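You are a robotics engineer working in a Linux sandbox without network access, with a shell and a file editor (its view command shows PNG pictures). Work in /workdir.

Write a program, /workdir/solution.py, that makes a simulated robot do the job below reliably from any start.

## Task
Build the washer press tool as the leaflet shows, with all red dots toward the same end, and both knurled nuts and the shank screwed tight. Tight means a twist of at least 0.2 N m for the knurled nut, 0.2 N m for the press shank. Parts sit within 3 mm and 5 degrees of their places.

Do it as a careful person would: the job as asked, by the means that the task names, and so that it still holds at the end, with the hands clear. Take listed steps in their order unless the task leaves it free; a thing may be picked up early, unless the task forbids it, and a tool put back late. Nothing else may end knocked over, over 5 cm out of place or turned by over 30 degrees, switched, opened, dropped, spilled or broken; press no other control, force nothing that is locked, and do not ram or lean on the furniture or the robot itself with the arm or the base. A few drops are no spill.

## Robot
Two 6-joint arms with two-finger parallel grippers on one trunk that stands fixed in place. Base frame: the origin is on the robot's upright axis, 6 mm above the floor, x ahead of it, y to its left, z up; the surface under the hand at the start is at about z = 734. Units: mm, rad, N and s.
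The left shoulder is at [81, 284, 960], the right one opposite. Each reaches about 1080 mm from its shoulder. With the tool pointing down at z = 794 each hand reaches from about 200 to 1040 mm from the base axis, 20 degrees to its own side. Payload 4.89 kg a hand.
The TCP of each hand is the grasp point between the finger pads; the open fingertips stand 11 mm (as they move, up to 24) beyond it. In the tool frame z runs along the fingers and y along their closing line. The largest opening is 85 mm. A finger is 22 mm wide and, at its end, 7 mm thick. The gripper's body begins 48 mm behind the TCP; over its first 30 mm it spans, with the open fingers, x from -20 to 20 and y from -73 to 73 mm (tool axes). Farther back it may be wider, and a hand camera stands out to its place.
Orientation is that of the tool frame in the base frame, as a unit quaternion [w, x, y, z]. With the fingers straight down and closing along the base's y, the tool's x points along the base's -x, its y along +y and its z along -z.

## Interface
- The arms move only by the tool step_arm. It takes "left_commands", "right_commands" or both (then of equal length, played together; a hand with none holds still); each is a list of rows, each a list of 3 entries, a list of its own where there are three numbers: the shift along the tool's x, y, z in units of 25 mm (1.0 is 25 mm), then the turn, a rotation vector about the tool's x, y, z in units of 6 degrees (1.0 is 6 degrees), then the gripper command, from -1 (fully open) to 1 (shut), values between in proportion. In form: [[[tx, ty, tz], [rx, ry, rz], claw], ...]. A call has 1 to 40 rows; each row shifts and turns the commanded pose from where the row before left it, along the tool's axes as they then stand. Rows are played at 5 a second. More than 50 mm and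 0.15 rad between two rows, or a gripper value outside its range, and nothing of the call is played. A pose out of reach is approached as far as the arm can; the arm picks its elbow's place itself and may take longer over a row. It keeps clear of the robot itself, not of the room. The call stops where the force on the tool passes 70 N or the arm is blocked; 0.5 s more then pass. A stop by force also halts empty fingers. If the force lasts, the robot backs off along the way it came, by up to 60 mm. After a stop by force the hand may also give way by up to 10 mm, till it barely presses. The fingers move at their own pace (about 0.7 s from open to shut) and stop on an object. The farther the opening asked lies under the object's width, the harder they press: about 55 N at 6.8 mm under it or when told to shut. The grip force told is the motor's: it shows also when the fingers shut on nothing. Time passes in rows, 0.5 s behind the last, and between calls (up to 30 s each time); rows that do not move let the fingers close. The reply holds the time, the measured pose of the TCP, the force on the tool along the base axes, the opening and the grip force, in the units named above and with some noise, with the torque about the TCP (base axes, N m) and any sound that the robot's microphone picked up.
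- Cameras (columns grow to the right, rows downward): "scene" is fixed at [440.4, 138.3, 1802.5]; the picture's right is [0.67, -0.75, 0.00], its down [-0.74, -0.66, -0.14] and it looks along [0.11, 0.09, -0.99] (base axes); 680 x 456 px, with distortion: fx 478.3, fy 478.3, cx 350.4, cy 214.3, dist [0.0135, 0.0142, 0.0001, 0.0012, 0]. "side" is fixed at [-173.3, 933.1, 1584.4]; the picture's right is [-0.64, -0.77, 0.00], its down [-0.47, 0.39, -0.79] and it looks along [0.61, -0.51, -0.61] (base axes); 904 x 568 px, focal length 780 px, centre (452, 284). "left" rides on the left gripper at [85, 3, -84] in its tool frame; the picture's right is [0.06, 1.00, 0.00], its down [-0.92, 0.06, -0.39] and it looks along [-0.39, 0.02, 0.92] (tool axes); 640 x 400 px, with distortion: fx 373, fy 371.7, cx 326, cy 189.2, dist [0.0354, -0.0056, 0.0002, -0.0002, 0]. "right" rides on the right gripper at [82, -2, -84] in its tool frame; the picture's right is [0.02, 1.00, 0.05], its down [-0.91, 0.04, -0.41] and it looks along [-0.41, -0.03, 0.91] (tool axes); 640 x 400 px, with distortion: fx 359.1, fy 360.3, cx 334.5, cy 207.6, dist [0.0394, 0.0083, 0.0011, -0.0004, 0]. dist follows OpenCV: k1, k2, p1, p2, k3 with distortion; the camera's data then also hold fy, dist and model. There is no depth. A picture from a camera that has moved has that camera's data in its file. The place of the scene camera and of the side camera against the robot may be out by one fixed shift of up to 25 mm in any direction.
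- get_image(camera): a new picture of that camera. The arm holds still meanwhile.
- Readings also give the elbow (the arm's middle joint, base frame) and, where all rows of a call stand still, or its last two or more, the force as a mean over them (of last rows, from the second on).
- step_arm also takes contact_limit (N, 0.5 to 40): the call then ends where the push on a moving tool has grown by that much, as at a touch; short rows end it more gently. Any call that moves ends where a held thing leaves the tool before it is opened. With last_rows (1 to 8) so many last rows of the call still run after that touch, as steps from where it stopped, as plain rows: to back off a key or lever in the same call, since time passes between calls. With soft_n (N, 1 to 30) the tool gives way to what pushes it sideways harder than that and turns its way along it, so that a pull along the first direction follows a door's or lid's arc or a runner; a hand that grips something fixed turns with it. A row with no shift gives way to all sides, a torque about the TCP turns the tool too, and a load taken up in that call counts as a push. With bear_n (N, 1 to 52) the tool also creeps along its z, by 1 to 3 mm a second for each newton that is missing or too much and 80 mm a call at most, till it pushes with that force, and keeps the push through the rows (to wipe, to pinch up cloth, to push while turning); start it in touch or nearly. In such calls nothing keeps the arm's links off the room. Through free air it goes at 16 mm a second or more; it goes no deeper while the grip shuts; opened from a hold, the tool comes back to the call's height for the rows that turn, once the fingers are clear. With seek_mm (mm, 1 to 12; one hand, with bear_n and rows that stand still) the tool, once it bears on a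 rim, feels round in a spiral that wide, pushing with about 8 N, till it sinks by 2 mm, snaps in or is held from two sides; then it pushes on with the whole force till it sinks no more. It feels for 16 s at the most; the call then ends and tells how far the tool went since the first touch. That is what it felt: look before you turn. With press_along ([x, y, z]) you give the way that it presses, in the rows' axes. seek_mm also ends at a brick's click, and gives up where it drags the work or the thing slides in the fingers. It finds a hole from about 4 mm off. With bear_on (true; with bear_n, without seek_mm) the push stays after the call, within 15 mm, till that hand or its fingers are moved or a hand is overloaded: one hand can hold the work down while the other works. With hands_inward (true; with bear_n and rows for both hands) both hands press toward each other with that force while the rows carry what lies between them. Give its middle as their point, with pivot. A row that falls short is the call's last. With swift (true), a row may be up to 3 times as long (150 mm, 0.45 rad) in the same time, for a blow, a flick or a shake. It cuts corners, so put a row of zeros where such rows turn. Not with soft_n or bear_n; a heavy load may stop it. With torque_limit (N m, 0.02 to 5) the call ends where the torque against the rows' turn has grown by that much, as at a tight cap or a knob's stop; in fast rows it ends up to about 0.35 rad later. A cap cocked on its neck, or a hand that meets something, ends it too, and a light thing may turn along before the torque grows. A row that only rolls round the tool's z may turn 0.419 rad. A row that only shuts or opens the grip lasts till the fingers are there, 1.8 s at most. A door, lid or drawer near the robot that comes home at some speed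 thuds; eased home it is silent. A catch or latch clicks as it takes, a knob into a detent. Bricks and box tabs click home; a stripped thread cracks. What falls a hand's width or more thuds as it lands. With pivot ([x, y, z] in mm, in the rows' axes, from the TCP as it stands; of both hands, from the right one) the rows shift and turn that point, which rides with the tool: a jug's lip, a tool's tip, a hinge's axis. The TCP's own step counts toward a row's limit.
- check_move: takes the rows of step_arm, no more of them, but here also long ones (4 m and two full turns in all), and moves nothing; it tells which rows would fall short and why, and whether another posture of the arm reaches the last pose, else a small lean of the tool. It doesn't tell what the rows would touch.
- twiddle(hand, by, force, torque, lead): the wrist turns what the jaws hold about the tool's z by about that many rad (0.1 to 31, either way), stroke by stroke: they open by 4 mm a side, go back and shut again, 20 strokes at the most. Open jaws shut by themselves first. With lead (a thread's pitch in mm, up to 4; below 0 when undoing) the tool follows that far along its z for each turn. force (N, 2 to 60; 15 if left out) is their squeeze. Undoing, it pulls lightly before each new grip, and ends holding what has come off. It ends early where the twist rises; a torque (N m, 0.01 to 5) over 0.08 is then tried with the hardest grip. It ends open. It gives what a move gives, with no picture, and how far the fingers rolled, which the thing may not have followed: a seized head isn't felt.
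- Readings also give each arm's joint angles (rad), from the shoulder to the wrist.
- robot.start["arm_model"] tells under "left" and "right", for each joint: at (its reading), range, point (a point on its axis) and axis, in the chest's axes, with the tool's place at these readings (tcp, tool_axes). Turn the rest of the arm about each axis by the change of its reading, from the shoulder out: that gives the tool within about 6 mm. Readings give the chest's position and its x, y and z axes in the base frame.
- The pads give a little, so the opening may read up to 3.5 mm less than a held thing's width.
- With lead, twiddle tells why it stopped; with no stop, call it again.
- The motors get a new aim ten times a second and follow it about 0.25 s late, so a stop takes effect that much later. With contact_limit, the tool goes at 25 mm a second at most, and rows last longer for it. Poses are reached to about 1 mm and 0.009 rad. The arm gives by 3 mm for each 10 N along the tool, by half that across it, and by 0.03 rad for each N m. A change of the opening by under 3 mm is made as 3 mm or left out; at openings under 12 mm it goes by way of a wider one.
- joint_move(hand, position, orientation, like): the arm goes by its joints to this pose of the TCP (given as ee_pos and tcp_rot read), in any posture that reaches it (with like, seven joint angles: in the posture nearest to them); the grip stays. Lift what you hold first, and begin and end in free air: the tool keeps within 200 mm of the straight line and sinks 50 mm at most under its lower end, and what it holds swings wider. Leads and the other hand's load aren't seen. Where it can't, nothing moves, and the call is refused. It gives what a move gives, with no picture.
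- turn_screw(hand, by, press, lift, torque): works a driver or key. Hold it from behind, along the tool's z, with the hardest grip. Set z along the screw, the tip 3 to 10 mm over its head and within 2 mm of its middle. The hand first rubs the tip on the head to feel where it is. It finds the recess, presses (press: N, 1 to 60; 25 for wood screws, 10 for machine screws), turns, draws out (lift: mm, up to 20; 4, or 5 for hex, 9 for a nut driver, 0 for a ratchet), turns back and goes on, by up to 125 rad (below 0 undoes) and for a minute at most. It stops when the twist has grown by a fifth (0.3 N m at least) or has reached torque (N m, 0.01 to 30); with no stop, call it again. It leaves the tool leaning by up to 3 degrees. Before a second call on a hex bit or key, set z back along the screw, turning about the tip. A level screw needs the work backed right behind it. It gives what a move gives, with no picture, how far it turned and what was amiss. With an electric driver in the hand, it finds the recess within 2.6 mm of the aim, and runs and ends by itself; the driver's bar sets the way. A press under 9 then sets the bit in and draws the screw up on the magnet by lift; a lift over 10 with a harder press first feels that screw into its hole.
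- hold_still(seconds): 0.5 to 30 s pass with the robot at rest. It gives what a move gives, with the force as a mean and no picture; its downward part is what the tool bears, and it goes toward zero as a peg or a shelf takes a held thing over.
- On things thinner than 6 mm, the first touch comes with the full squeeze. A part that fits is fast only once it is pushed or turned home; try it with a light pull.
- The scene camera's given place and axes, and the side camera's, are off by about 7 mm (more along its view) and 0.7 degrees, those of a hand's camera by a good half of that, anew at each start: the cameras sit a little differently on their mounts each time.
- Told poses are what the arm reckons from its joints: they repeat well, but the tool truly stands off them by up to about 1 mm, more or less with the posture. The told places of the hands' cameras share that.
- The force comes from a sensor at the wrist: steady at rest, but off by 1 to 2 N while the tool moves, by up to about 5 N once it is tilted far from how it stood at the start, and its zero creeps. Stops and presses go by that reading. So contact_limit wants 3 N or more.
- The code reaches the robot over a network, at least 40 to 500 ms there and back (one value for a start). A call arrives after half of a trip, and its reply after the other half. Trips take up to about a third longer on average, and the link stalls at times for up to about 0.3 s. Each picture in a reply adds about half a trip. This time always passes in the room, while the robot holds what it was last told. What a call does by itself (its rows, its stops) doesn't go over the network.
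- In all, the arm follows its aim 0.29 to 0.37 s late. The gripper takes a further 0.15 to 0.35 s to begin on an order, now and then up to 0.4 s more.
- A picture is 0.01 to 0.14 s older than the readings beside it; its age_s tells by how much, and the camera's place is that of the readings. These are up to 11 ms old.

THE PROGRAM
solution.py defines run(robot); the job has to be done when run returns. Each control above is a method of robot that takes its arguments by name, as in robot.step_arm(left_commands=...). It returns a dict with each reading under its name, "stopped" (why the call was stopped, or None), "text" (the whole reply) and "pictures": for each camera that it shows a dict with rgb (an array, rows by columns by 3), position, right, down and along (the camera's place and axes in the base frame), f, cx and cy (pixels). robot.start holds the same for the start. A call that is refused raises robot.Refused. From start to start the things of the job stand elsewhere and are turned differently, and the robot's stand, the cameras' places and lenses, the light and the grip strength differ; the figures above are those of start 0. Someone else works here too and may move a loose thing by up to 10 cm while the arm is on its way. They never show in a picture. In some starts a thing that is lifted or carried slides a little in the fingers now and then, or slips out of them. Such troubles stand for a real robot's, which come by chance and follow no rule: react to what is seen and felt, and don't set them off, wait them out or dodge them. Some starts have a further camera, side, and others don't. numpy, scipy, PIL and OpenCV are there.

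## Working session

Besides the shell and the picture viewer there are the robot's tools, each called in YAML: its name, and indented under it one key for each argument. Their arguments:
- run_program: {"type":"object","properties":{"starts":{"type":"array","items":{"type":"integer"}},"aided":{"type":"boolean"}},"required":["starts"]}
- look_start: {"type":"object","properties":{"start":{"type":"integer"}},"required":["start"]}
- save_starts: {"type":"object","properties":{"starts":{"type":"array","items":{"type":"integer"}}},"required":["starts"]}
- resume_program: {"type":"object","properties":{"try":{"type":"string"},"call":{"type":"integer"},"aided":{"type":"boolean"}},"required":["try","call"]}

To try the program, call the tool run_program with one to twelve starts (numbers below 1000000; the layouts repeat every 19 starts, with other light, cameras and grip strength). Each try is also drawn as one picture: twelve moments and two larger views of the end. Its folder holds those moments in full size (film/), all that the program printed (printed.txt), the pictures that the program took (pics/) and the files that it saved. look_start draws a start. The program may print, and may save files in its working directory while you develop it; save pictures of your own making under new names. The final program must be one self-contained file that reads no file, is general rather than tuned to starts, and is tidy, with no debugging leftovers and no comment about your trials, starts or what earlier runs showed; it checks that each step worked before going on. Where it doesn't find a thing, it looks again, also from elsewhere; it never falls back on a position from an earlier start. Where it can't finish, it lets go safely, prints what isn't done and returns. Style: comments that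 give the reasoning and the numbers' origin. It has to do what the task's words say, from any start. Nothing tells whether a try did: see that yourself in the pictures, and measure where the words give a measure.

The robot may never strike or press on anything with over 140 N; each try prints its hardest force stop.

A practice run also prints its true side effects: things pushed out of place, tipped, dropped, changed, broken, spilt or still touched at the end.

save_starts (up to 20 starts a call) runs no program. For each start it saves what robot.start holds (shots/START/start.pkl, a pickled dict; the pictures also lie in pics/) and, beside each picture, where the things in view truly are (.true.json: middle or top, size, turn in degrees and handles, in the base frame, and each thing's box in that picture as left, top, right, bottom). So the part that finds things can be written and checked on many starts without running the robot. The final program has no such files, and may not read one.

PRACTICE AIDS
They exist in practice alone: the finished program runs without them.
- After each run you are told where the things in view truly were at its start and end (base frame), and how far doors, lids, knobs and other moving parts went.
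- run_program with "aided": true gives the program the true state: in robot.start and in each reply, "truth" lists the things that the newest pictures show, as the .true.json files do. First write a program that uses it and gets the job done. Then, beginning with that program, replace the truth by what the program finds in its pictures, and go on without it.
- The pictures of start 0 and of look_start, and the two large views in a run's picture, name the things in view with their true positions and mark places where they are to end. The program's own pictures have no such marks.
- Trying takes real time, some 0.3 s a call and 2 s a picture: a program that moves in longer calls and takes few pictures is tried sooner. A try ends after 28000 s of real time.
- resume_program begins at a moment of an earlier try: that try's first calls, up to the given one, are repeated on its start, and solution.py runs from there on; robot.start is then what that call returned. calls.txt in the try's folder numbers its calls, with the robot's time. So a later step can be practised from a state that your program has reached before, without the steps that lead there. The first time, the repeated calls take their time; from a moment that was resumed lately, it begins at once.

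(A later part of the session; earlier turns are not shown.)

```bash
cd /workdir && cat src/30_view.py src/35_bench.py
```

```text
# ---------------------------------------------------------------------------
# Pictures, and fitting shapes to their edges
# ---------------------------------------------------------------------------

def sample(image, uv):
    """Bilinear values of an image at an array of (column, row) places; zero outside."""
    grid = uv.reshape(-1, uv.shape[-2], 2).astype(np.float32)
    return cv2.remap(image, grid, None, cv2.INTER_LINEAR).reshape(uv.shape[:-1] + image.shape[2:])


def log_colour(rgb):
    """Brightness, red over green and blue over green as logarithms.

    Exposure and colour cast then only add constants, which drop out of every difference.
    The offset keeps the grain of dark places small.
    """
    r, g, b = cv2.split(np.log(rgb + np.float32(16)))
    return cv2.merge([(r + g + b) / 3, r - g, b - g])


class Camera:
    """What all pictures of one camera share: the error of its told pose, and how it shows the mat."""

    def __init__(self):
        self.mount, self.mat = np.eye(4), np.zeros(3, np.float32)

    def learn_mat(self, views):
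        pixels = np.vstack([log_colour(cv2.blur(v.rgb, (9, 9))[::6, ::6]).reshape(-1, 3) for v in views])
        self.mat = np.median(pixels[np.argsort(pixels @ NOT_GREEN)[:len(pixels) // 3]], axis=0)
        for _ in range(3):
            self.mat = np.median(pixels[is_mat(pixels - self.mat)], axis=0)


# Tests on log colours less the mat's. Each limit lies halfway between the mat and the nearest other
# surface: along NOT_GREEN the floor, wood and paper lie 0.24 or more off the mat, the bolster is
# 0.3 bluer, wood has 0.33 more red over blue, and paper is 0.4 brighter.
NOT_GREEN = np.float32([0, 2, 1])


def is_mat(c):
    return (c @ NOT_GREEN < 0.15) & (c[..., 1] < 0.12) & ~is_blue(c) & ~is_wood(c)


def is_blue(c):
    return c[..., 2] - c[..., 1] > 0.17


def is_wood(c):
    return c[..., 1] - c[..., 2] > 0.2


def is_paper(c):
    return (c[..., 0] > 0.2) & ~is_mat(c) & ~is_blue(c) & ~is_wood(c)


def is_red(c):
    """The dots are 0.6 or more redder than the mat; wood, brass and the springs lose blue as well."""
    return c[..., 1] + 0.7 * c[..., 2] > 0.45


class View:
    """One picture, with the hands that may stand in it."""

    def __init__(self, picture, camera, hands=()):
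        self.rgb = np.asarray(picture["rgb"], np.uint8)
        axes = np.array([picture[k] for k in ("right", "down", "along")]).T
        self.told = pose(picture["position"], rot(rotvec(axes)))
        self.camera, self.hands = camera, list(hands)
        self.focal = np.array([picture["f"], picture.get("fy", picture["f"])])
        self.principal = np.array([picture["cx"], picture["cy"]]) - 0.5
        self.dist = np.array(picture.get("dist", np.zeros(5)), float)
        self.size = np.array(self.rgb.shape[1::-1])

    @property
    def T(self):
        return self.told @ self.camera.mount

    @property
    def eye(self):
        return self.T[:3, 3]

    def project(self, points):
        p = local(self.T, points)
        depth = np.maximum(p[..., 2], 1e-3)
        # Clipping keeps the lens polynomial from folding far points back into the picture.
        x, y = np.clip(p[..., 0] / depth, -1.5, 1.5), np.clip(p[..., 1] / depth, -1.1, 1.1)
        k1, k2, p1, p2, k3 = self.dist
        r2 = x * x + y * y
        gain = 1 + r2 * (k1 + r2 * (k2 + r2 * k3)) + 2 * (p1 * y + p2 * x)
        return np.stack([x * gain + p2 * r2, y * gain + p1 * r2], -1) * self.focal + self.principal

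    def rays(self, uv):
        flat = ((np.asarray(uv, float) - self.principal) / self.focal).reshape(-1, 1, 2)
        flat = cv2.undistortPoints(flat, np.eye(3), self.dist)[:, 0]
        return unit(np.c_[flat, np.ones(len(flat))]) @ self.T[:3, :3].T

    def inside(self, uv, border=3):
        return ((uv > border) & (uv < self.size - 1 - border)).all(-1)

    @cached_property
    def smooth(self):
        return cv2.GaussianBlur(self.rgb.astype(np.float32), (0, 0), 0.6)

    @property
    def colour(self):
        return log_colour(self.smooth) - self.camera.mat

    def laid_on(self, grid):
        """The colours at a grid of points, and which of the points are in sight."""
        uv, coarse = self.project(grid), grid[::6, ::6]
        covered = self.hidden(coarse.reshape(-1, 3), self.hands, 3).reshape(coarse.shape[:2])
        return sample(self.colour, uv), self.inside(uv, 5) & (cv2.resize(np.uint8(covered), grid.shape[1::-1]) == 0)

    def hidden(self, points, things, grow=1.0):
        """Which points lie behind any of these things."""
        eye, middle = self.eye, points.mean(0)
        spread, way = norm(points - middle, axis=1).max(), middle - eye
        out = np.zeros(len(points), bool)
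        for other in things:
            offset = other.centre - eye
            miss = norm(offset - way * np.clip(offset @ way / (way @ way), 0, 1))
            if miss < spread + other.shape.radius + grow:
                out |= other.shape.hides(local(other.T, eye), local(other.T, points), grow)
        return out

    def outline(self, thing, others=()):
        """The visible contour: its points, their pixels, the normals there and their weights."""
        points, ways = thing.contour(self.eye)
        uv = self.project(points)
        seen = self.inside(uv)
        if seen.any():
            seen &= ~self.hidden(points, [t for t in others if t is not thing], 0.0)
            seen &= ~self.hidden(points, self.hands, 1.0)
        points, ways, uv = points[seen], ways[seen], uv[seen]
        along = unit(self.project(points + 0.1 * ways) - uv)
        # An edge that runs along the line of sight covers few pixels and counts for little.
        weight = norm(np.cross(ways, unit(points - self.eye)), axis=1)
        return points, uv, along[:, ::-1] * (1, -1), weight

    def nearest_edges(self, uv, normals, reach):
        """For each place, how far along its normal the likeliest edge lies, and how clear it is (0..1)."""
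        step = max(0.5, reach / 16)
        offsets = np.arange(-reach - 3 * step, reach + 3.5 * step, step)
        line = uv[:, None] + offsets[:, None] * normals[:, None]
        along = (normals[:, ::-1] * (1, -1))[:, None]
        profile = sum(sample(self.smooth, line + k * along) for k in (-1, 0, 1)) / 3 + 16
        # One divisor for a whole profile: a logarithm would pull each edge toward its dark side.
        profile = (profile / profile.mean(1, keepdims=True)) @ CONTRASTS
        strength = norm(profile[:, 2:] - profile[:, :-2], axis=2) / (2 * step)
        a, b, c = strength[:, :-2], strength[:, 1:-1], strength[:, 2:]
        offsets = offsets[2:-2]
        peaks = (b >= a) & (b > c) & self.inside(line[:, 2:-2], 2 + 2 * step)
        best = (peaks * b ** 0.7 * np.exp(-(offsets / reach) ** 2)).argmax(1)
        a, b, c, found = (v[np.arange(len(uv)), best] for v in (a, b, c, peaks))
        fine = np.clip(0.5 * (c - a) / np.maximum(2 * b - a - c, 1e-6), -1, 1)
        return offsets[best] + step * fine, found * b ** 2 / (b ** 2 + FAINT_EDGE ** 2)


# Brightness and two hue differences. Shadows change brightness alone, so hue counts for more.
CONTRASTS = np.float32([[1 / 3, 1 / 3, 1 / 3], [1.5, -1.5, 0], [0, -1.2, 1.2]]).T
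FAINT_EDGE = 0.05  # log contrast per pixel that is about twice the grain of the pictures


def edge_equations(view, thing, others, reach):
    """Contour points, the pixels that each moves per mm of shift, the pixels it is off, and weights."""
    points, uv, normals, weight = view.outline(thing, others)
    if not len(points):
        return points, points, np.zeros(0), np.zeros(0)
    off, clear = view.nearest_edges(uv, normals, reach)
    moved = view.project(points + 0.1 * np.eye(3)[:, None])
    return points, ((moved - uv) * normals).sum(2).T / 0.1, off, weight * clear


def robust_step(rows, off, weight, reach, sigma, drift):
    """Least squares that discounts stray edges; sigma holds the summed steps (drift) near zero."""
    step = np.zeros(rows.shape[1])
    for width in (reach, reach / 2, reach / 3, reach / 4):
        w = weight / (1 + ((off - rows @ step) / max(width, 0.6)) ** 2) ** 2
        step = np.linalg.solve((rows.T * w) @ rows + np.diag(sigma ** -2.0),
                               (rows.T * w) @ off - drift * sigma ** -2.0)
    return step


def best_views(views, point, count=6):
    seeing = [v for v in views if v.inside(v.project(point), 8)]
    return sorted(seeing, key=lambda v: norm(v.eye - point))[:count]


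# How far a fit may shift (mm) and turn (rad) a thing, along and about the axes of its frame.
RESTING = np.array([20, 20, 0.5, 1e-3, 1e-3, 0.3])
LOOSE = np.array([20, 20, 20, 0.3, 0.3, 0.3])


def fit(thing, views, others=(), reaches=(4, 3, 2, 1.5), sigma=RESTING, frame=None):
    """The thing, moved to where its contour best lies on the edges in the views."""
    others = [t for t in others if t is not thing]
    frame = pose(thing.centre) if frame is None else frame
    origin, axes, drift = frame[:3, 3], frame[:3, :3], np.zeros(6)
    for reach in reaches if views else ():
        parts = [edge_equations(view, thing, others, reach) for view in views]
        points, slope, off, weight = map(np.concatenate, zip(*parts))
        rows = np.c_[slope @ axes, np.cross(points - origin, slope) @ axes]
        step = robust_step(rows, off, weight / max(1, reach / 2) ** 2, reach, sigma, drift)
        drift += step
        thing = thing.at(shifted(turned(thing.T, axes @ step[3:], origin), axes @ step[:3]))
    return thing


def match(thing, views, others=()):
    """The share of the thing's visible contour that lies on an edge, to within about a pixel."""
    hits, count = 0, 15  # the start keeps a few lucky points from making a match
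    for view in views:
        _, uv, normals, weight = view.outline(thing, others)
        if len(uv):
            off, clear = view.nearest_edges(uv, normals, 2)
            hits, count = hits + weight @ (clear * np.exp(-(off / 1.2) ** 2)), count + weight.sum()
    return hits / count


def calibrate(bolster, views, reaches):
    """Fit the bolster's place and size together with the mount of the camera that took the views.

    The hand rolls and leans between the views, so an error of the mount moves the bolster's
    image differently in each and can be told from the bolster's place.
    """
    camera = views[0].camera
    # Bolster: shift, turn (it lies level), size. Mount: the stated 4 mm and 0.4 degrees.
    sigma = np.r_[50, 50, 50, 3e-4, 3e-4, 1, 0.1, 3, 3, 4, 0.005, 0.005, 0.005]
    drift = np.zeros(13)
    for reach in reaches:
        rows, offs, weights = [], [], []
        for view in views:
            points, slope, off, weight = edge_equations(view, bolster, (), reach)
            arm, own = points - bolster.T[:3, 3], slope @ view.T[:3, :3]
            rows.append(np.c_[slope, np.cross(arm, slope), (arm * slope).sum(1),
                              -own, -np.cross(local(view.T, points), own)])
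            offs.append(off)
            weights.append(weight)
        off, weight = np.concatenate(offs), np.concatenate(weights)
        step = robust_step(np.vstack(rows), off, weight / max(1, reach / 2) ** 2, reach, sigma, drift)
        drift += step
        bolster.T = shifted(turned(bolster.T, step[3:6], bolster.T[:3, 3]), step[:3])
        bolster.shape = bolster.shape.scaled(1 + step[6])
        camera.mount = camera.mount @ pose(step[7:10], rot(step[10:]))
    return (weight * (np.abs(off) < 1)).sum() / max(weight.sum(), 1)

# ---------------------------------------------------------------------------
# Large surfaces, found by their colour
# ---------------------------------------------------------------------------

def level_grid(low, high, cell, z):
    x, y = np.meshgrid(np.arange(low[0], high[0], cell), np.arange(low[1], high[1], cell))
    return np.stack([x, y, np.full_like(x, z)], -1)


def census(views, grid, vote):
    """For each grid point the mean vote of the colours it has in the views that see it."""
    total, count = 0, 0.01
    for view in views:
        colour, seen = view.laid_on(grid)
        total, count = total + vote(colour) * seen, count + seen
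    return total / count


def best_run(values):
    """Start and end of the stretch with the largest sum."""
    sums = np.r_[0, np.cumsum(values)]
    end = (sums - np.minimum.accumulate(sums)).argmax()
    return end - sums[end::-1].argmin(), end


def best_rectangle(grid, votes, across):
    """Pose, length and width of the rectangle that holds the most votes, around their densest patch.

    Whatever lies on a surface can vote zero, and then doesn't disturb its outline.
    """
    cell = grid[0, 1, 0] - grid[0, 0, 0]
    dense = cv2.blur(votes, (int(across / 3 / cell),) * 2, borderType=cv2.BORDER_CONSTANT)
    seed = grid.reshape(-1, 3)[dense.argmax()]
    near = (norm(grid - seed, axis=2) < across) & (votes != 0)
    points, votes, n = (grid[near] - seed) / cell, votes[near], int(across / cell) + 2
    found = []
    for angle in np.radians(np.arange(-45, 45, 0.5)):
        i, j = (np.round(points @ rot(angle * Z)[:, :2]).astype(int) + n).T
        table = np.bincount(i * 2 * n + j, votes, 4 * n * n).reshape(2 * n, 2 * n)
        c, d = n - n // 5, n + n // 5
        for _ in range(3):
            a, b = best_run(table[:, c:d].sum(1))
            c, d = best_run(table[a:b].sum(0))
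        middle = rot(angle * Z) @ [(a + b - 1) / 2 - n, (c + d - 1) / 2 - n, 0]
        found.append((table[a:b, c:d].sum(), pose(seed + cell * middle, rot(angle * Z)), cell * (b - a), cell * (d - c)))
    return max(found, key=lambda f: f[0])[1:]


def find_bolster(views, low, high, level):
    """The bolster's pose to within about a centimetre, from its blue top and its red dot."""
    shape = KIT["bolster"][1]
    grid = level_grid(low, high, 3.0, level + shape.dot[2])
    T, length, width = best_rectangle(grid, census(views, grid, lambda c: 2.0 * is_blue(c) - 1), 200)
    if not (min(length, width) > 75 and 140 < max(length, width) < 240):
        return None
    T = T @ pose(-shape.dot[2] * Z, rot((width > length) * np.pi / 2 * Z))
    red = census(views, grid, is_red)
    ends = [T, T @ pose(axes=rot(np.pi * Z))]
    return Thing("bolster", shape, max(ends, key=lambda E: red[norm(grid - apply(E, shape.dot[:3]), axis=2) < 25].sum()))


def find_bench(view, around):
    """The bench's top as a slab with its x pointing away from the robot."""
    grid = level_grid(around - 800, around + 800, 5.0, around[2])
    T, depth, length = best_rectangle(grid, census([view], grid, lambda c: 1.5 * is_mat(c) - 0.5), 1200)
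    return Thing("bench", Shape([(0, 0, -40, 0, depth, length)]), T)


def find_leaflet(view, bench, around):
    """The leaflet on its stand, from the sharpest step to paper behind the bolster: its lower edge."""
    grid = level_grid(around - 600, around + 600, 3.0, around[2])
    paper = np.uint8(census([view], grid, is_paper) > 0.5)
    paper = cv2.morphologyEx(paper, cv2.MORPH_CLOSE, np.ones((3, 3)))
    points = grid[(paper > 0) & ((grid - around) @ bench.T[:3, 0] > 60)] - around
    found = []
    for angle in heading(bench.T[:3, 0]) + np.arange(-0.7, 0.7, 0.01):
        depth = points @ rot(angle * Z)[:, 0]
        counts = np.histogram(depth, np.arange(0, 700, 3))[0]
        step = np.convolve(counts, [1, 1, 1, -1, -1, -1], "same")
        found.append((step.max(), angle, 3.0 * step.argmax()))
    sharpness, angle, depth = max(found)
    if sharpness < 120:  # less than 12 cm of edge
        return None
    T = pose(around, rot(angle * Z)) @ pose(depth * X)
    strip = local(T, points + around)
    counts, along = np.histogram(strip[np.abs(strip[:, 0] - 6) < 6, 1], np.arange(-600, 600, 9))
    ends = along[list(best_run(np.where(counts > 3, 1, -4)))]
    return Thing("leaflet", Shape([(20, ends.mean(), 0, 330, 40, np.ptp(ends) + 20)]), T @ pose(axes=rot(0.4 * Y)))


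def find_boards(views, bench, low, high, thickness):
    grid = level_grid(low, high, 2.0, bench.T[2, 3] + thickness)
    votes = census(views, grid, lambda c: 1.0 * is_wood(c) - is_mat(c))
    votes[bench.distance(grid - (thickness + 20) * Z) > -8] = -1  # the floor is brown too
    boards = []
    for _ in range(2):
        T, length, width = best_rectangle(grid, votes, 300)
        if min(length, width) > 120:
            boards.append(Thing("board", Shape([(0, 0, -thickness, 0, length, width)]), T))
            votes[boards[-1].distance(grid) < 10] = -1
    return boards
```

```bash
cd /workdir && cat src/40_find.py dev/util.py dev/ed.py
```

```text
# ---------------------------------------------------------------------------
# Searching the pictures for parts
# ---------------------------------------------------------------------------

class Sheet:
    """The edge directions of one picture, laid flat on the bench.

    There a point at any height is found by a mere stretch from the spot under the camera,
    which makes it cheap to try a part in very many poses.
    """

    CELL = 1.25  # mm; about a pixel from the height of the survey

    def __init__(self, view, level):
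        self.eye, self.height = view.eye, view.eye[2] - level
        grid = level_grid(self.eye - self.height, self.eye + self.height, self.CELL, level)
        colour, seen = view.laid_on(grid)
        weight = np.float32(seen * np.maximum(1 - (norm((grid - self.eye)[..., :2], axis=2) / self.height) ** 2, 0))
        dx, dy = (cv2.Scharr(colour * np.float32([1, 1.5, 1.2]), -1, *d, scale=1 / 32) for d in ((1, 0), (0, 1)))
        xx, yy, xy = (np.einsum("ijk,ijk->ij", a, b) for a, b in ((dx, dx), (dy, dy), (dx, dy)))
        # Directions at twice their angle, so that light-to-dark and dark-to-light are the same.
        gain = weight / (xx + yy + FAINT_EDGE ** 2)
        self.field = cv2.merge([(yy - xx) * gain, -2 * xy * gain, weight])

    def stretch(self, points):
        return self.height / np.maximum(self.eye[2] - points[..., 2:], 1) / self.CELL

    def cells(self, points):
        return np.float32((points[..., :2] - self.eye[:2]) * self.stretch(points) + self.height / self.CELL)

    def erase(self, thing):
        points, ways = thing.contour(self.eye)
        strokes = self.cells(points[:, None] + ways[:, None] * [[-0.6], [0.6]] * thing.shape.spacing)
        cv2.polylines(self.field, np.int32(strokes.round()), False, (0, 0, 0), 4)

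    def busy(self):
        """Where edges run several ways, as at a corner or a rim but not in the wood's grain, and the weights."""
        ways, weight = self.field[..., :2], cv2.blur(self.field[..., 2], (17, 17))
        busy = cv2.blur(norm(ways, axis=2), (17, 17)) - norm(cv2.blur(ways, (17, 17)), axis=2)
        grain = np.median(busy[weight > 0.2] / weight[weight > 0.2])
        return cv2.merge([busy - grain * weight, weight])

    def agreement(self, cells, points, ways):
        """For rows of contour cells, how much of each follows edges, and how much of it is in sight."""
        sight = points - self.eye
        x, y = np.moveaxis(np.float32(unit(ways[..., :2] - sight[..., :2] * ways[..., 2:] / sight[..., 2:])), -1, 0)
        values = sample(self.field, cells)
        return np.array([(values[..., 0] * (x * x - y * y) + values[..., 1] * (2 * x * y)).sum(1), values[..., 2].sum(1)])


def nearest_sheets(sheets, spot):
    patch = level_grid(spot - 15, spot + 16, 10, spot[2])
    return sorted(sheets, key=lambda s: -sample(s.field, s.cells(patch))[..., 2].sum())[:4]


def best_shift(thing, spots, sheets):
    """The best of these shifts of a thing, with its score."""
    total = np.array([[0], [5]])  # the start keeps a few lucky points from winning
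    for sheet in sheets:
        points, ways = thing.contour(sheet.eye - spots.mean(0))
        some = np.linspace(0, len(points) - 1, 40).astype(int)
        points, ways = points[some] + spots.mean(0), ways[some]
        shifts = np.float32(spots - spots.mean(0))[:, None, :2]
        total = total + sheet.agreement(sheet.cells(points) + shifts * np.float32(sheet.stretch(points)), points, ways)
    scores = total[0] / total[1]
    return scores.max(), thing.at(shifted(thing.T, spots[scores.argmax()]))


def best_turn(thing, dot, sheets):
    """The best turn of a plate about its red dot, with its score."""
    own = apply(thing.T, thing.shape.dot[:3])
    points, ways = (a[::3] for a in thing.contour(own + 5000 * Z))
    turns = Rotation.from_rotvec(np.outer(np.arange(0, -2 * np.pi, -2 / thing.shape.size[0]), Z)).as_matrix()
    points, ways = dot + (points - own) @ turns, ways @ turns
    total = np.array([[0], [5]]) + sum(s.agreement(s.cells(points), points, ways) for s in sheets)
    scores = total[0] / total[1]
    return scores.max(), thing.at(pose(dot, turns[scores.argmax()].T) @ shifted(thing.T, -own))


def red_dots(views, level):
    """The points where rays through red specks of several pictures meet."""
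    eyes, rays = [], []
    for view in views:
        colour = view.colour
        speck = cv2.morphologyEx(colour[..., 1], cv2.MORPH_TOPHAT, np.ones((31, 31))) > 0.3
        _, _, stats, centres = cv2.connectedComponentsWithStats(np.uint8(speck & is_red(colour)))
        for uv, (_, _, width, height, area) in zip(centres[1:], stats[1:]):
            if area >= max(8, 0.35 * max(width, height) ** 2):
                eyes.append(view.eye)
                rays.append(view.rays(uv)[0])
    eyes, rays, dots = np.reshape(eyes, (-1, 3)), np.reshape(rays, (-1, 3)), []
    while len(rays) > 1 and len(dots) < 12:
        heights = level + np.arange(5, 60, 1.5)
        tries = (eyes + rays * ((heights[:, None] - eyes[:, 2]) / rays[:, 2])[..., None]).reshape(-1, 1, 3)
        votes = np.maximum(1 - (norm(np.cross(tries - eyes, rays), axis=2) / 2) ** 2, 0)
        met = votes[votes.sum(1).argmax()] > 0
        if met.sum() < 2:
            break
        across = np.eye(3) - rays[met, :, None] * rays[met, None]
        dots.append(np.linalg.lstsq(across.sum(0), np.einsum("nij,nj->i", across, eyes[met]), rcond=None)[0])
        rest = (norm(np.cross(dots[-1] - eyes, rays), axis=1) > 6) & ~met
        eyes, rays = eyes[rest], rays[rest]
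    return dots


def overlap(a, b):
    """Whether two things would fill the same room. A pin may stand in a socket that is wide enough."""
    for pin, socket in ((a, b), (b, a)):
        if "socket" in socket.kind and pin.shape.round and norm(pin.T[:3, 3] - socket.T[:3, 3]) < 2.5:
            if pin.shape.rods[0, 4] < socket.shape.circles[0, 3] and pin.shape.size[2] > 2 * socket.shape.size[2]:
                return False
    if norm(a.centre - b.centre) > a.shape.radius + b.shape.radius:
        return False
    return any(p.distance(np.vstack([q.centre, apply(q.T, q.shape.edges[0])])).min() < -2.5 for p, q in ((a, b), (b, a)))


class World:
    """What is known of the bench and of everything on it."""

    def __init__(self, bench, bolster):
        self.bench, self.bolster, self.level = bench, bolster, bench.T[2, 3]
        self.scale = bolster.shape.size[0] / KIT["bolster"][1].size[0]
        self.shapes = {kind: shape.scaled(self.scale) for kind, (_, shape) in KIT.items()}
        self.things = [bolster]

    def of_kind(self, kind):
        return [t for t in self.things if t.kind == kind]

    def missing(self, kinds):
        return [kind for kind in kinds if len(self.of_kind(kind)) < KIT[kind][0]]

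    def find(self, kinds, views, low, high):
        """Add the missing things of these kinds that the views show between two corners.

        Plates go first and parts that may lie any way round last: each find leaves less to search.
        """
        sheets, erased = [Sheet(view, self.level) for view in views], []
        dots = red_dots(views, self.level)
        # A plate may lean on a board's edge: 12 mm under half of its width make about 0.45 rad.
        for tilts in ([(0, 0, 0)], list(product(np.linspace(-0.45, 0.45, 7), np.linspace(-0.3, 0.3, 7), [0]))):
            dots = [d for d in dots if all(t.distance(d) > 2 for t in self.things)]
            plates = [Thing(kind, self.shapes[kind], pose(axes=rot(tilt)))
                      for kind in self.missing(kinds) if self.shapes[kind].dot is not None for tilt in tilts]
            self.accept([best_turn(t, dot, nearest_sheets(sheets, dot)) for t in plates for dot in dots], views, LOOSE)
        rounds = [kind for kind in kinds if self.shapes[kind].round]
        parts = [kind for kind in rounds if "socket" not in kind]
        for group, tips in ((rounds, [0]), (["strip guide"], [0]), (["shank"], [90]), (parts, [90, 180]),
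                            (parts, [30, 60, 120, 150])):
            known = 0
            while known < len(self.things) and set(self.missing(group)) & set(kinds):
                known, trials = len(self.things), []
                for thing, sheet in product([t for t in self.things if t not in erased], sheets):
                    sheet.erase(thing)
                erased, maps = list(self.things), [sheet.busy() for sheet in sheets]
                for kind, tip in product(self.missing(group), tips):
                    things = self.rests(kind, np.radians(tip))
                    for tile in self.tiles(sheets, maps, low, high, 2 * things[0].centre[2]) if things else ():
                        near = nearest_sheets(sheets, tile.mean(0) + things[0].centre[2] * Z)
                        trials += [best_shift(thing, tile, near) for thing in things]
                self.accept(trials, views, LOOSE if any(tips) else RESTING)

    def tiles(self, sheets, maps, low, high, height):
        """The spots on any level top with unexplained edges at their foot or this high above them.

        They come in patches so small that a camera sees a part alike on all spots of one.
        """
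        tiles = []
        for support in [self.bench] + [t for t in self.things if not t.shape.round and t.axis[2] > 0.999]:
            spots = level_grid(low, high, 4.5, support.T[2, 3] + support.shape.boxes[0, 3])
            totals = [sum(sample(m, s.cells(spots + z * Z)) for s, m in zip(sheets, maps)) for z in (8, height)]
            busy = np.maximum(*(t[..., 0] / (t[..., 1] + 0.3) for t in totals))
            spots = spots[(support.distance(spots) < 8) & (busy > 0.1)]  # a spring, the plainest part, gives 0.14
            for other in self.things:
                if other.kind == "leaflet":
                    spots = spots[~other.shape.hides(local(other.T, 9999 * Z), local(other.T, spots), 0)]
                elif other is not support and "socket" not in other.kind:
                    spots = spots[other.distance(spots + 5 * Z) > (-4.5 if other.kind == "board" else 0)]
            patch, fine = (spots // 45) @ (1, 1000, 0), level_grid((-1.5, -1.5), (2, 2), 1.5, 0).reshape(-1, 1, 3)
            tiles += [(spots[patch == n] + fine).reshape(-1, 3) for n in np.unique(patch)]
        return tiles

    def rests(self, kind, tip):
        """All ways to set a part down at the origin, a long one by its end, when tipped by this angle."""
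        shape, things = self.shapes[kind], []
        if tip > 2 and len(shape.rods) == 1:  # both ends are alike
            return things
        upright = shape.round and abs(np.sin(tip)) < 0.01
        spins = [0] if upright else np.arange(0, (1 + shape.round) * np.pi, 6 / shape.size.max())
        anchor = shape.middle if shape.size.max() < 50 else np.zeros(3) if shape.round else shape.circles[0, :3]
        for spin, rail in product(spins, [0] if shape.round else [0, RAIL * self.scale]):
            axes = rot(spin * Z) @ rot(tip * Y)
            place = (rail - (shape.edges[0] @ axes[2]).min()) * Z - axes @ anchor * (1, 1, 0)
            things.append(Thing(kind, shape, pose(place, axes)))
        return things

    def accept(self, trials, views, sigma):
        """Fit the best trials, then take the best matches first: a look-alike matches less well."""
        fitted = []
        for score, thing in sorted(trials, key=lambda t: -t[0]):
            same = [t for t in fitted if t.kind == thing.kind]
            twins = [t for t in same if norm(t.centre - thing.centre) < 6 and t.axis @ thing.axis > 0.7]
            if score > 0.15 and len(same) < 12 and len(twins) < 2:
                fitted.append(fit(thing, best_views(views, thing.centre), self.things, sigma=sigma))
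        while fitted:
            matches = [match(t, best_views(views, t.centre), self.things) for t in fitted]
            fitted = [t for t, m in zip(fitted, matches) if m > 0.35]
            matches = [m for m in matches if m > 0.35]
            if not fitted or max(matches) < FAIR_MATCH:
                break
            best = fitted[np.argmax(matches)]
            best.q = max(matches)
            self.things.append(best)
            fitted = [t for t in fitted if self.missing([t.kind]) and not overlap(t, best)]


FAIR_MATCH = 0.48
import sys,pickle,time; sys.path.insert(0,'/workdir/dev')
from lib import *
import lib
np.set_printoptions(precision=2,suppress=True,linewidth=200)
def load(s):
    d=pickle.load(open(f'/workdir/data/{s}.pkl','rb')); M={k:Camera() for k in ('left','right','scene')}; V=[]
    for p in d:
        p['rgb']=cv2.imdecode(p['rgb'],1)
        hands=[Thing('hand',hand_shape(round(p['tool'][2])),pose(*p['tool'][:2]))] if 'tool' in p else []
        v=View(p,M[p['cam']],hands); v.tag=p['tag']; v.cam=p['cam']; V.append(v)
    return V,M,d[0]['truth']
def overlay(v,things,sc=2,others=None,crop=None,pad=12,dots=True):
    im=v.rgb[...,::-1]; o=np.zeros(2)
    if crop is not None:
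        uv=v.project(apply(things[0].T,things[0].shape.edges[0])); c=(uv.min(0)+uv.max(0))/2; h=(uv.max(0)-uv.min(0)).max()/2+pad
        o=c-h; sc=crop/(2*h); size=(crop,crop)
    else: size=(int(im.shape[1]*sc),int(im.shape[0]*sc))
    im=cv2.warpAffine(np.ascontiguousarray(im),np.array([[sc,0,-o[0]*sc],[0,sc,-o[1]*sc]]),size,flags=cv2.INTER_CUBIC)
    for k,t in enumerate(things if dots else []):
        for u in (v.outline(t,things if others is None else others)[1]-o)*sc: cv2.circle(im,tuple((u*16).astype(int)),14,[(255,0,255),(255,255,0),(0,255,0),(0,255,255),(0,0,255)][k%5],-1,cv2.LINE_AA,4)
    return im
def sheet(ims,cols,out='/workdir/dev/a.jpg'):
    ims=list(ims)
    while len(ims)%cols: ims.append(ims[0]*0)
    cv2.imwrite(out,np.vstack([np.hstack(ims[i:i+cols]) for i in range(0,len(ims),cols)]),[1,92])
def fitdims(make,p,cases,reaches=(5,4,3,2,2,1.5,1.5),sig=3.,psig=(5,5,5,1e-3,1e-3,.1),fixed=()):
    """cases: list of [thing, scale, views, others]"""
    names=[n for n in p if n not in fixed]; p={k:v+1.3e-3 for k,v in p.items()}; n=len(names)
    for reach in reaches:
        R=[];O=[];W=[]
        for ci,(t,k,views,others) in enumerate(cases):
            t.shape=make(**p).scaled(k); alt=[make(**{**p,m:p[m]+1e-4}).scaled(k) for m in names]
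            for v in views:
                pts,sl,off,w=edge_equations(v,t,others,reach)
                if len(pts)<10: continue
                e=local(t.T,v.eye); c0=t.shape.contour(e)[0]; idx=norm(local(t.T,pts)[:,None]-c0,axis=2).argmin(1)
                r=np.zeros((len(pts),n+6*len(cases)))
                for j,a in enumerate(alt):
                    c=a.contour(e)[0]
                    if len(c)==len(c0): r[:,j]=(((c-c0)[idx]/1e-4)@t.T[:3,:3].T*sl).sum(1)
                r[:,n+6*ci:n+6*ci+6]=np.c_[sl,np.cross(pts-t.T[:3,3],sl)];R.append(r);O.append(off);W.append(w)
        sg=np.r_[np.full(n,sig),np.tile(psig,len(cases))]
        st=robust_step(np.vstack(R),np.concatenate(O),np.concatenate(W),reach,sg,0*sg)
        for j,m in enumerate(names): p[m]+=st[j]
        for ci,(t,*_) in enumerate(cases):
            s=st[n+6*ci:n+6*ci+6]; t.T=shifted(turned(t.T,s[3:],t.T[:3,3]),s[:3])
    O=np.concatenate(O);W=np.concatenate(W)
    print({k:round(float(v),2) for k,v in p.items()},'medabs %.2f'%np.median(abs(O[W>.5])))
    return p
import json,glob,os
def loadc(s):
    V,M,tr=load(s); f=f'/workdir/data/cal{s}.pkl'
    if not os.path.exists(f):
        t=tr[0]; out=[]
        for h in ('left','right'):
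            b=Thing('b',BOLSTER,pose([t['centre'][0],t['centre'][1],740],rot(Z*np.radians(t['yaw']))))
            vs=[v for v in V if v.cam==h]; calibrate(b,vs[:8],(20,16,12,8,6,4,3,3,2,2)); q=calibrate(b,vs,(3,2,2,1.5)); assert q>.8; out.append((b.shape.size[0]/190,b.T))
        pickle.dump((M,(out[0][0]+out[1][0])/2,(out[0][1]+out[1][1])/2),open(f,'wb'))
    M2,k,T=pickle.load(open(f,'rb'))
    for h in M: M[h].mount=M2[h]; M[h].learn_mat([v for v in V if v.cam==h][:8])
    return V,M,tr,k,T
def runviews(d,V):
    out={}
    for f in sorted(glob.glob(d+'/pics/*.png')):
        n,c=os.path.basename(f)[:-4].split('_')
        if c not in ('left','right'): continue
        p=json.load(open(f[:-4]+'.json')); p['rgb']=cv2.imread(f)[...,::-1]; r=[v for v in V if v.cam==c][0]
        v=View(p,r.camera); v.hands=[r.hands[0].at(v.told@inv(r.told)@r.hands[0].T)]; v.cam=c; out[int(n)]=v
    return out
def hit(v,u,w,z,flip=True):
    r=v.rays([(639-u,399-w) if flip else (u,w)])[0]; return v.eye+r*(z-v.eye[2])/r[2]
def ortho(V,T,half,res,maxd=420):
    g=np.stack(np.meshgrid(np.arange(-half[0],half[0],res),-np.arange(-half[1],half[1],res),[0.]),-1)[:,:,0];P=apply(T,g);L=[]
    for v in V:
        uv=v.project(P);im=sample(v.rgb.astype(np.float32),uv);im[~v.inside(uv)|(norm(P-v.eye,axis=-1)>maxd)]=np.nan
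        if np.isfinite(im).mean()>.05:L.append(im)
    import warnings;warnings.simplefilter('ignore')
    return np.ascontiguousarray(np.nan_to_num(np.nanmedian(L,0))[...,::-1].astype(np.uint8))
NAME={'locating dowel':'dowel','small die ring':'small ring','large die ring':'large ring','guide pillar':'pillar','urethane spring':'spring','press tool bolster':'bolster'}
def loadw(s,found=False):
    V,M,tr,k,T=loadc(s); m,fx=pickle.load(open(f'/workdir/data/fix{s}.pkl','rb')); M['scene'].mount=m
    fx=[Thing(a,Shape(b),c) for a,b,c in fx]; W=World(fx[0],Thing('bolster',KIT['bolster'][1].scaled(k),T)); W.things+=fx[1:]
    if found: W.things+=[Thing(a,W.shapes[a],b) for a,b in pickle.load(open(f'/workdir/data/found{s}.pkl','rb'))]
    return V,W,tr
class FakeRobot: start=pickle.load(open('/workdir/shots/0/start.pkl','rb'))
class Run:
    """offline access to a try: r=Run('009_start2'); r.view(n), r.things(n), r.held(n)"""
    def __init__(s,name,state='end'):
        s.d=glob.glob(f'/workdir/runs/{name}')[0]; s.job=pickle.load(open(f'{s.d}/state_{state}.pkl','rb'))[0]; s.W=s.job.world
        s.log={v[0]:v for v in pickle.load(open(s.d+'/views.pkl','rb'))}; s.off=0
        have=sorted(glob.glob(s.d+'/pics/*t.png'),key=lambda f:int(os.path.basename(f).split('_')[0])); s.file=dict(zip(sorted(s.log)[::-1],have[::-1]))
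    def view(s,n):
        _,side,T,w,*_=s.log[n]; f=s.file[n][:-4]; p=json.load(open(f+'.json')); p['rgb']=cv2.imread(f+'.png')[...,::-1]
        return View(p,s.job.arms[side=='right'].camera,[Thing('hand',hand_shape(round(w)),T)])
    def things(s,n): return [Thing(k,s.W.shapes[k],T) for k,T in s.log[n][5]]
    def held(s,n): h=s.log[n][4]; return h and Thing(h[0],s.W.shapes[h[0]],h[1])
    def show(s,ns,sc=1,cols=3,dots=True):
        ims=[]
        for n in ns:
            n=min(s.log,key=lambda m:abs(m-n)); im=overlay(s.view(n),([s.held(n)] if s.held(n) else [])+s.things(n),sc,dots=dots)[::-1,::-1].copy(); cv2.putText(im,str(n),(5,20),0,.6,(0,0,255),2); ims.append(im)
        sheet(ims,min(cols,len(ims)))
def edit(f,*pairs):
    f='/workdir/'+f; s=open(f).read()
    for a,b in zip(pairs[::2],pairs[1::2]):
        if isinstance(a,tuple):
            i=s.index(a[0]); j=s.index(a[1],i) if a[1] else len(s); s=s[:i]+b+s[j:]
        else:
            assert s.count(a)==1,(s.count(a),a); s=s.replace(a,b)
    open(f,'w').write(s)
```

```bash
cd /workdir && sed -n 1,60p runs/010_start10/log.txt | cut -c1-330; ls runs/010_start10 runs/010_start10/film; ls start0/pics
```

```text
89 142 recal [731.06 -60.16 745.06] 94.31 [731.1  -60.09 744.94] 94.5 [ 0.13  0.27 -0.44]
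89 142 recal [731.02 -59.15 744.48] 94.74 [730.99 -59.21 744.48] 94.58 [-0.09  0.02  0.47]
89 142 missing []
89 142 saved s cpu 34.69
94 183 pick dowel right 0.02 [-0.02  0.36  0.34] [0. 0. 0.] 0.53
101 196 gripped -0.08 [-0.2  0.6  0.3] [ 0.55 -0.29 49.08]
103 198 load [ 0.15  0.57 -0.01] [0.03 0.51 0.  ] 0.39
103 198 load [ 0.94  0.46 -1.18] [0.03 0.37 0.  ] 0.39
105 203 load [-0.01 -0.29 -0.  ] [ 0.02  0.24 -0.  ] 0.38
105 203 load [ 0.27 -0.33 -0.44] [ 0.02  0.16 -0.  ] 0.38
105 203 bolster [ 0.12 -0.08  0.12] 0.0 0.68
108 207 above [-0.02 -0.22 15.26] [ 0.08 -0.02 -0.02] [0. 0. 0.] [-0.04  0.01  0.01]
109 210   # step_arm {'contact_limit': 5} | stopped in row 11 (right hand): CONTACT
109 210 touch [ 0.03 -0.13 10.06] [ 0.08 -0.02 -0.02] [ 0.1 -0.2  0.7] [ 0.01  0.02 -0.01]
110 227   # step_arm {'bear_n': 10, 'seek_mm': 3} | the right tool went since the first touch: [-0.7, 0.5, -4.3]
110 227 sought [-0.55 -0.31  5.57] [-1.14  0.31  0.08] [ 0.7 -7.5  9.8] [-0.37  0.    0.02]
113 231 entered [-0.49 -0.18  5.56] [-0.31  0.24  0.09] [ 2.5 -0.9  0.2] [-0.17 -0.07 -0.02]
114 233   # step_arm {'contact_limit': 13} | stopped in row 5 (right hand): CONTACT
114 233 end [-0.45 -0.11  5.56] [-0.27  0.35  0.09] [0.9 0.1 0.3] [-0.05  0.   -0.01]
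114 233 relaxed [-0.45 -0.11  5.56] [-0.27  0.35  0.09] [0.9 0.1 0.3] [-0.05  0.   -0.01]
119 242   # step_arm {'contact_limit': 4} | stopped in row 11 (right hand): CONTACT
119 242 press touch [-0.55  0.55  5.21] [0.1 0.7 0.5]
120 244   # step_arm {'bear_n': 15} | 
120 244 press [0.95 0.75 4.81] [ 0.  -0.2 15. ]
121 246   # step_arm {'bear_n': 30} | 
121 246 press [1.75 0.95 3.71] [-3.5 -2.5 30.7]
122 248   # step_arm {'bear_n': 50} | 
122 248 press [1.55 0.85 2.81] [-8.2 -4.3 48.7]
128 259 bolster [ 0.09 -0.6   0.08] -0.64 0.68
128 259 SEATED dowel [-0.29  0.29  3.9 ] [ 0.63  2.78 -0.02] 0.58
128 259 saved 0 cpu 35.26
132 267 pick dowel right 0.02 [ 0.19  0.26 -0.13] [-0. -0.  0.] 0.57
139 280 gripped -0.08 [ 0.  -0.2  0.5] [ 0.04 -0.21 49.19]
141 282 load [0.23 0.22 0.  ] [ 0.04 -0.18  0.  ] 0.38
141 282 load [ 0.65  0.17 -0.65] [-0.    0.83  0.  ] 0.39
143 286 load [-0.08 -0.04 -0.  ] [-0.03  0.26 -0.  ] 0.43
143 286 load [ 0.18 -0.09 -0.37] [-0.05  0.2  -0.  ] 0.43
143 286 bolster [-0.02 -0.07 -0.03] 0.06 0.65
144 288 above [ 0.5   0.33 16.19] [ 0.09 -0.21 -0.14] [0. 0. 0.] [-0.04 -0.04  0.  ]
145 291 entered [0.37 0.08 9.29] [-0.06 -0.28 -0.14] [ 1.1 -1.3  4.4] [-0.11 -0.03 -0.01]
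146 292   # step_arm {'contact_limit': 13} | stopped in row 5 (right hand): CONTACT
146 292 end [ 0.29 -0.1   8.29] [-0.16 -0.24 -0.14] [ 0.6 -0.2 -2.6] [ 0.01 -0.07  0.  ]
146 292 relaxed [ 0.29 -0.1   8.29] [-0.16 -0.24 -0.14] [ 0.6 -0.2 -2.6] [ 0.01 -0.07  0.  ]
151 302   # step_arm {'contact_limit': 4} | stopped in row 9 (right hand): CONTACT
151 302 press touch [0.15 0.07 7.87] [-0.2  0.2  1. ]
152 304   # step_arm {'bear_n': 15} | 
152 304 press [0.75 0.67 7.67] [-0.1  0.2 14.5]
153 306   # step_arm {'bear_n': 30} | 
153 306 press [2.25 1.57 6.17] [ 1.  -0.2 28.8]
154 308   # step_arm {'bear_n': 50} | 
154 308 press [2.75 1.47 5.47] [-3.3 -2.8 49.7]
160 318 bolster [ 0.1   0.2  -0.33] -0.03 0.69
160 318 SEATED dowel [0.07 0.21 6.59] [-0.48 -2.28 -0.01] 0.55
160 318 saved 1 cpu 35.69
166 335 pick die plate left 0.45 [-0.28  0.13  0.4 ] [ 0.  0. -0.] 0.79
171 345 gripped 0.14 [-1.  -0.5  0.7] [-0.02  0.44 23.42]
173 347 load [ 0.42 -0.59  0.01] [0.01 0.58 0.04] 0.72
173 347 load [-0.46 -0.55  1.03] [-0.03 -0.03 -0.02] 0.79
175 351 load [-0.19  0.06  0.01] [-0.02 -0.11 -0.19] 0.73
175 351 load [-0.94  0.13  0.91] [ 0.02 -0.7  -0.15] 0.79
runs/010_start10:
calls.txt
film
film.png
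log.txt
pics
printed.txt
solution.py
state_0.pkl
state_1.pkl
state_10.pkl
state_11.pkl
state_2.pkl
state_3.pkl
state_4.pkl
state_5.pkl
state_6.pkl
state_7.pkl
state_8.pkl
state_9.pkl
state_end.pkl
state_s.pkl
views.pkl

runs/010_start10/film:
00_0s.png
01_33s.png
02_60s.png
03_103s.png
04_175s.png
05_227s.png
06_318s.png
07_400s.png
08_559s.png
09_839s.png
10_1008s.png
11_1146s.png
000_left.json
000_left.png
000_right.json
000_right.png
000_scene.json
000_scene.png
000_side.json
000_side.png
```

View /workdir/start0/pics/000_side.png

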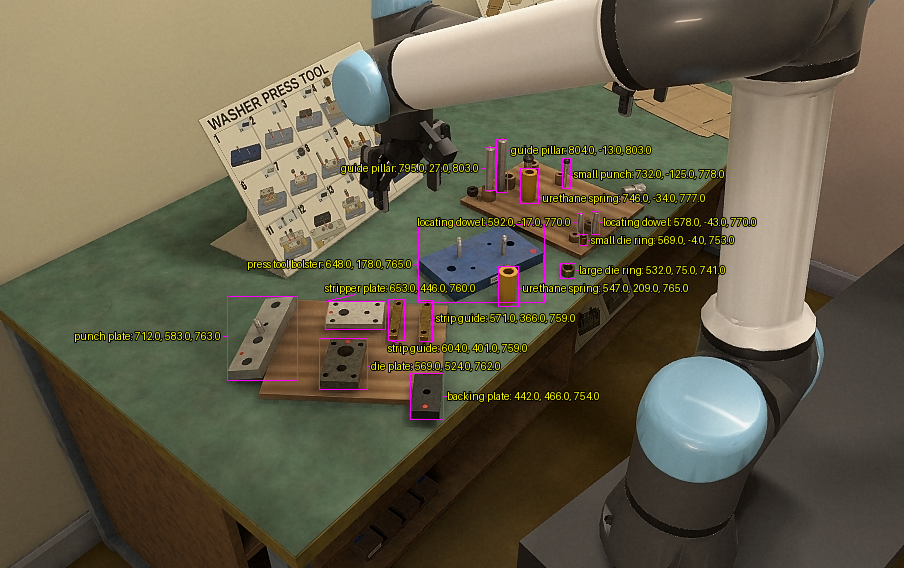

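```bash
cd /workdir && sed -n '61,$p' runs/010_start10/log.txt | grep -E "pick|SEATED|end|touch|sought|twidd|gripped" | cut -c1-260; cat runs/010_start10/printed.txt | tail -20
```

```text
179 358 touch [-0.15 -0.44 36.54] [ 0.12 -0.02  0.03] [-0.4  0.1  1. ] [ 0.05 -0.12  0.01]
180 375   # step_arm {'bear_n': 10, 'seek_mm': 3} | the left tool went since the first touch: [-0.3, 2.6, -0.9]
180 375 sought [-2.19 -1.72 35.34] [ 0.69  0.05 -1.46] [7.4 4.4 6.5] [-0.1  -0.24  0.06]
185 382 end [-2.15 -1.35 35.14] [ 0.41 -0.44 -0.89] [ 0.7  0.2 -0.1] [0.04 0.03 0.01]
191 393 SEATED die plate [-0.39  0.24 -0.6 ] [1.02 1.24 0.73] 0.17
197 410 pick large ring right 1.34 [-0.18  0.26 -0.23] [ 0. -0.  0.] 0.71
204 423 gripped -0.34 [0.3 0.1 0.4] [ 0.19 -0.3  31.34]
213 438 end [0.08 0.4  5.66] [-0.13 -0.13 -0.34] [-2.  -1.4  8.7] [ 0.   -0.02 -0.03]
221 452 press touch [-0.06  0.38 -0.6 ] [-0.1  0.9  1.1]
230 468 SEATED large ring [-1.64  0.49  0.34] [ 1.28  6.75 -0.17] 0.55
230 468 SEATED large ring [-1.01  0.12  6.43] [-1.65  5.27  0.14] 0.29
234 478 pick small ring right 1.5 [ 0.35  0.1  -0.83] [ 0. -0.  0.] 0.65
240 490 gripped 0.04 [0.  0.6 1.1] [ 0.62 -0.11 32.2 ]
247 504 end [ 0.42 -0.06  5.38] [ 0.04  0.25 -0.01] [-2.1 -1.5 10.7] [ 0.    0.19 -0.01]
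254 516 press touch [ 0.07 -0.17 -0.32] [0.3 0.3 0.9]
263 533 SEATED small ring [-0.99  1.28  0.89] [ 5.    1.06 -0.  ] 0.57
263 533 SEATED small ring [-0.38  1.36  2.95] [3.08 5.19 0.1 ] 0.32
267 540 pick strip guide right 0.24 [-0.2   0.68 -0.5 ] [-0.  0. -0.] 0.69
274 554 gripped 0.04 [0.4 0.1 0.8] [ 0.47  0.07 26.27]
283 570 end [ 0.41 -0.46 -0.92] [-0.13 -0.    0.23] [-4.1 -2.9  9.8] [ 0.19 -0.03 -0.04]
291 584 SEATED strip guide [-0.15  0.16 -0.24] [ 0.34 -0.37  0.45] 0.72
295 592 pick strip guide right 0.27 [-0.57  0.82 -0.02] [-0. -0. -0.] 0.67
302 604 gripped 0.04 [0.2 0.7 1.2] [ 0.27 -0.62 25.82]
309 617 end [ 0.28 -0.56 -0.3 ] [ 0.1  -0.08  0.2 ] [-0.4  0.3  1.7] [-0.12 -0.01 -0.02]
315 629 SEATED strip guide [ 0.14 -0.26 -0.39] [-0.68  0.12  0.33] 0.72
319 636 pick stripper plate right 0.28 [-0.45  0.8   0.44] [-0. -0. -0.] 0.76
324 646 gripped 0.14 [0.6 0.2 0.6] [-0.06  0.37 22.84]
331 659 end [ 0.04 -0.24  0.29] [ 0.1  -0.09  0.05] [-0.2  0.   0.6] [-0.07  0.03 -0.02]
337 670 SEATED stripper plate [-0.26  0.25 -0.02] [0.14 0.05 0.11] 0.76
341 679 pick nut right 0.31 [-0.01  0.5   0.17] [ 0. -0. -0.] 0.64
348 692 gripped -0.44 [ 0.  -0.2  0.6] [ 0.73  0.05 27.83]
356 705 touch [-0.2  -0.23  5.4 ] [-0.03  0.4  -0.21] [-0.9  0.4  1. ] [-0.08  0.03 -0.02]
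357 710   # step_arm {'bear_n': 10, 'seek_mm': 3} | the right tool went since the first touch: [0.0, 0.2, 0.0] stopped in row 5 (right hand): it sank and bears again, or is held from two sides; the commanded pose is now the measured one
357 710 sought [ 0.21 -0.03  5.4 ] [ 0.05 -0.17  0.01] [-0.2  0.   0.7] [-0.02  0.03 -0.02]
357 710 end [ 0.21 -0.03  5.4 ] [ 0.05 -0.17  0.01] [-0.2  0.   0.7] [-0.02  0.03 -0.02]
358 778   # twiddle {'hand': 'right', 'by': 31, 'torque': 0.35, 'lead': 1.25} | fingers rolled: 18.326 strokes: 7
358 778 twiddled [-0.36 -0.56  2.3 ] [   0.56   -1.02 -149.95] [0.3 0.3 0. ] [-0.06  0.07 -0.01]
359 839   # twiddle {'hand': 'right', 'by': 31, 'torque': 0.35, 'lead': 1.25} | fingers rolled: 11.589 strokes: 6 stopped: the twist at the wrist rose to the torque asked for
359 839 twiddled [-0.35 -0.49 -0.1 ] [ -0.07  -0.37 -68.42] [ 0.   0.6 -0.1] [-0.1   0.01 -0.01]
365 850 SEATED nut [0.14 0.02 0.07] [-0.71 -1.29  0.04] 0.65
369 857 pick nut right 0.32 [-0.35 -0.05  0.03] [-0.  0.  0.] 0.66
374 867 gripped -0.44 [0.4 0.1 0.6] [ 0.06 -0.24 27.18]
380 876 touch [-0.07  0.33  5.48] [ 0.05 -0.09 -0.2 ] [ 0.7  0.1 -0.2] [-0.07  0.1  -0.01]
381 881   # step_arm {'bear_n': 10, 'seek_mm': 3} | the right tool went since the first touch: [-1.5, -1.5, -0.1] stopped in row 5 (right hand): it sank and bears again, or is held from two sides; the commanded pose is now the measured one
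381 881 sought [-1.3  -1.14  5.59] [ 0.41 -0.65 -0.31] [-0.3 -1.2 -0.5] [-0.03  0.04 -0.03]
381 881 end [-1.3  -1.14  5.59] [ 0.41 -0.65 -0.31] [-0.3 -1.2 -0.5] [-0.03  0.04 -0.03]
382 947   # twiddle {'hand': 'right', 'by': 31, 'torque': 0.35, 'lead': 1.25} | fingers rolled: 18.326 strokes: 7
382 947 twiddled [-1.31 -2.64  2.16] [   1.9    -0.07 -150.58] [ 0.4  0.4 -0.2] [-0.11  0.05 -0.02]
383 1008   # twiddle {'hand': 'right', 'by': 31, 'torque': 0.35, 'lead': 1.25} | fingers rolled: 11.589 strokes: 6 stopped: the twist at the wrist rose to the torque asked for
383 1008 twiddled [-0.53 -2.6   0.59] [  0.1   -0.48 -65.52] [-0.3  0.5 -0.4] [-0.12 -0.03  0.  ]
389 1019 SEATED nut [-0.14  0.17  0.3 ] [0.94 0.17 0.02] 0.66
393 1028 pick pillar right 0.0 [-0.12  0.24 -0.51] [ 0. -0.  0.] 0.47
400 1041 gripped -0.16 [0.  0.8 0.8] [  0.41   0.68 103.85]
409 1057 end [-0.03  0.    1.25] [ 0.12  0.14 -0.  ] [0.4 0.3 2.2] [-0.09  0.    0.  ]
414 1067 press touch [ 0.63 -0.11  1.15] [ 0.8 -0.4  1.4]
423 1083 SEATED pillar [-0.31  0.46  1.23] [ 0.37  0.16 -0.  ] 0.49
427 1091 pick pillar right 0.02 [0.5  0.22 0.06] [ 0. -0.  0.] 0.51
434 1103 gripped -0.16 [0.4 0.4 1.2] [ -0.02   0.94 103.64]
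443 1120 end [0.14 0.21 1.23] [ 0.2  -0.11  0.12] [0.3 1.2 0.4] [-0.11  0.    0.01]
448 1130 press touch [0.33 0.07 1.22] [0.2 0.  1.4]
457 1146 SEATED pillar [-0.66  0.05  1.38] [0.   0.25 0.02] 0.54
457 1146 saved end cpu 41.7
```

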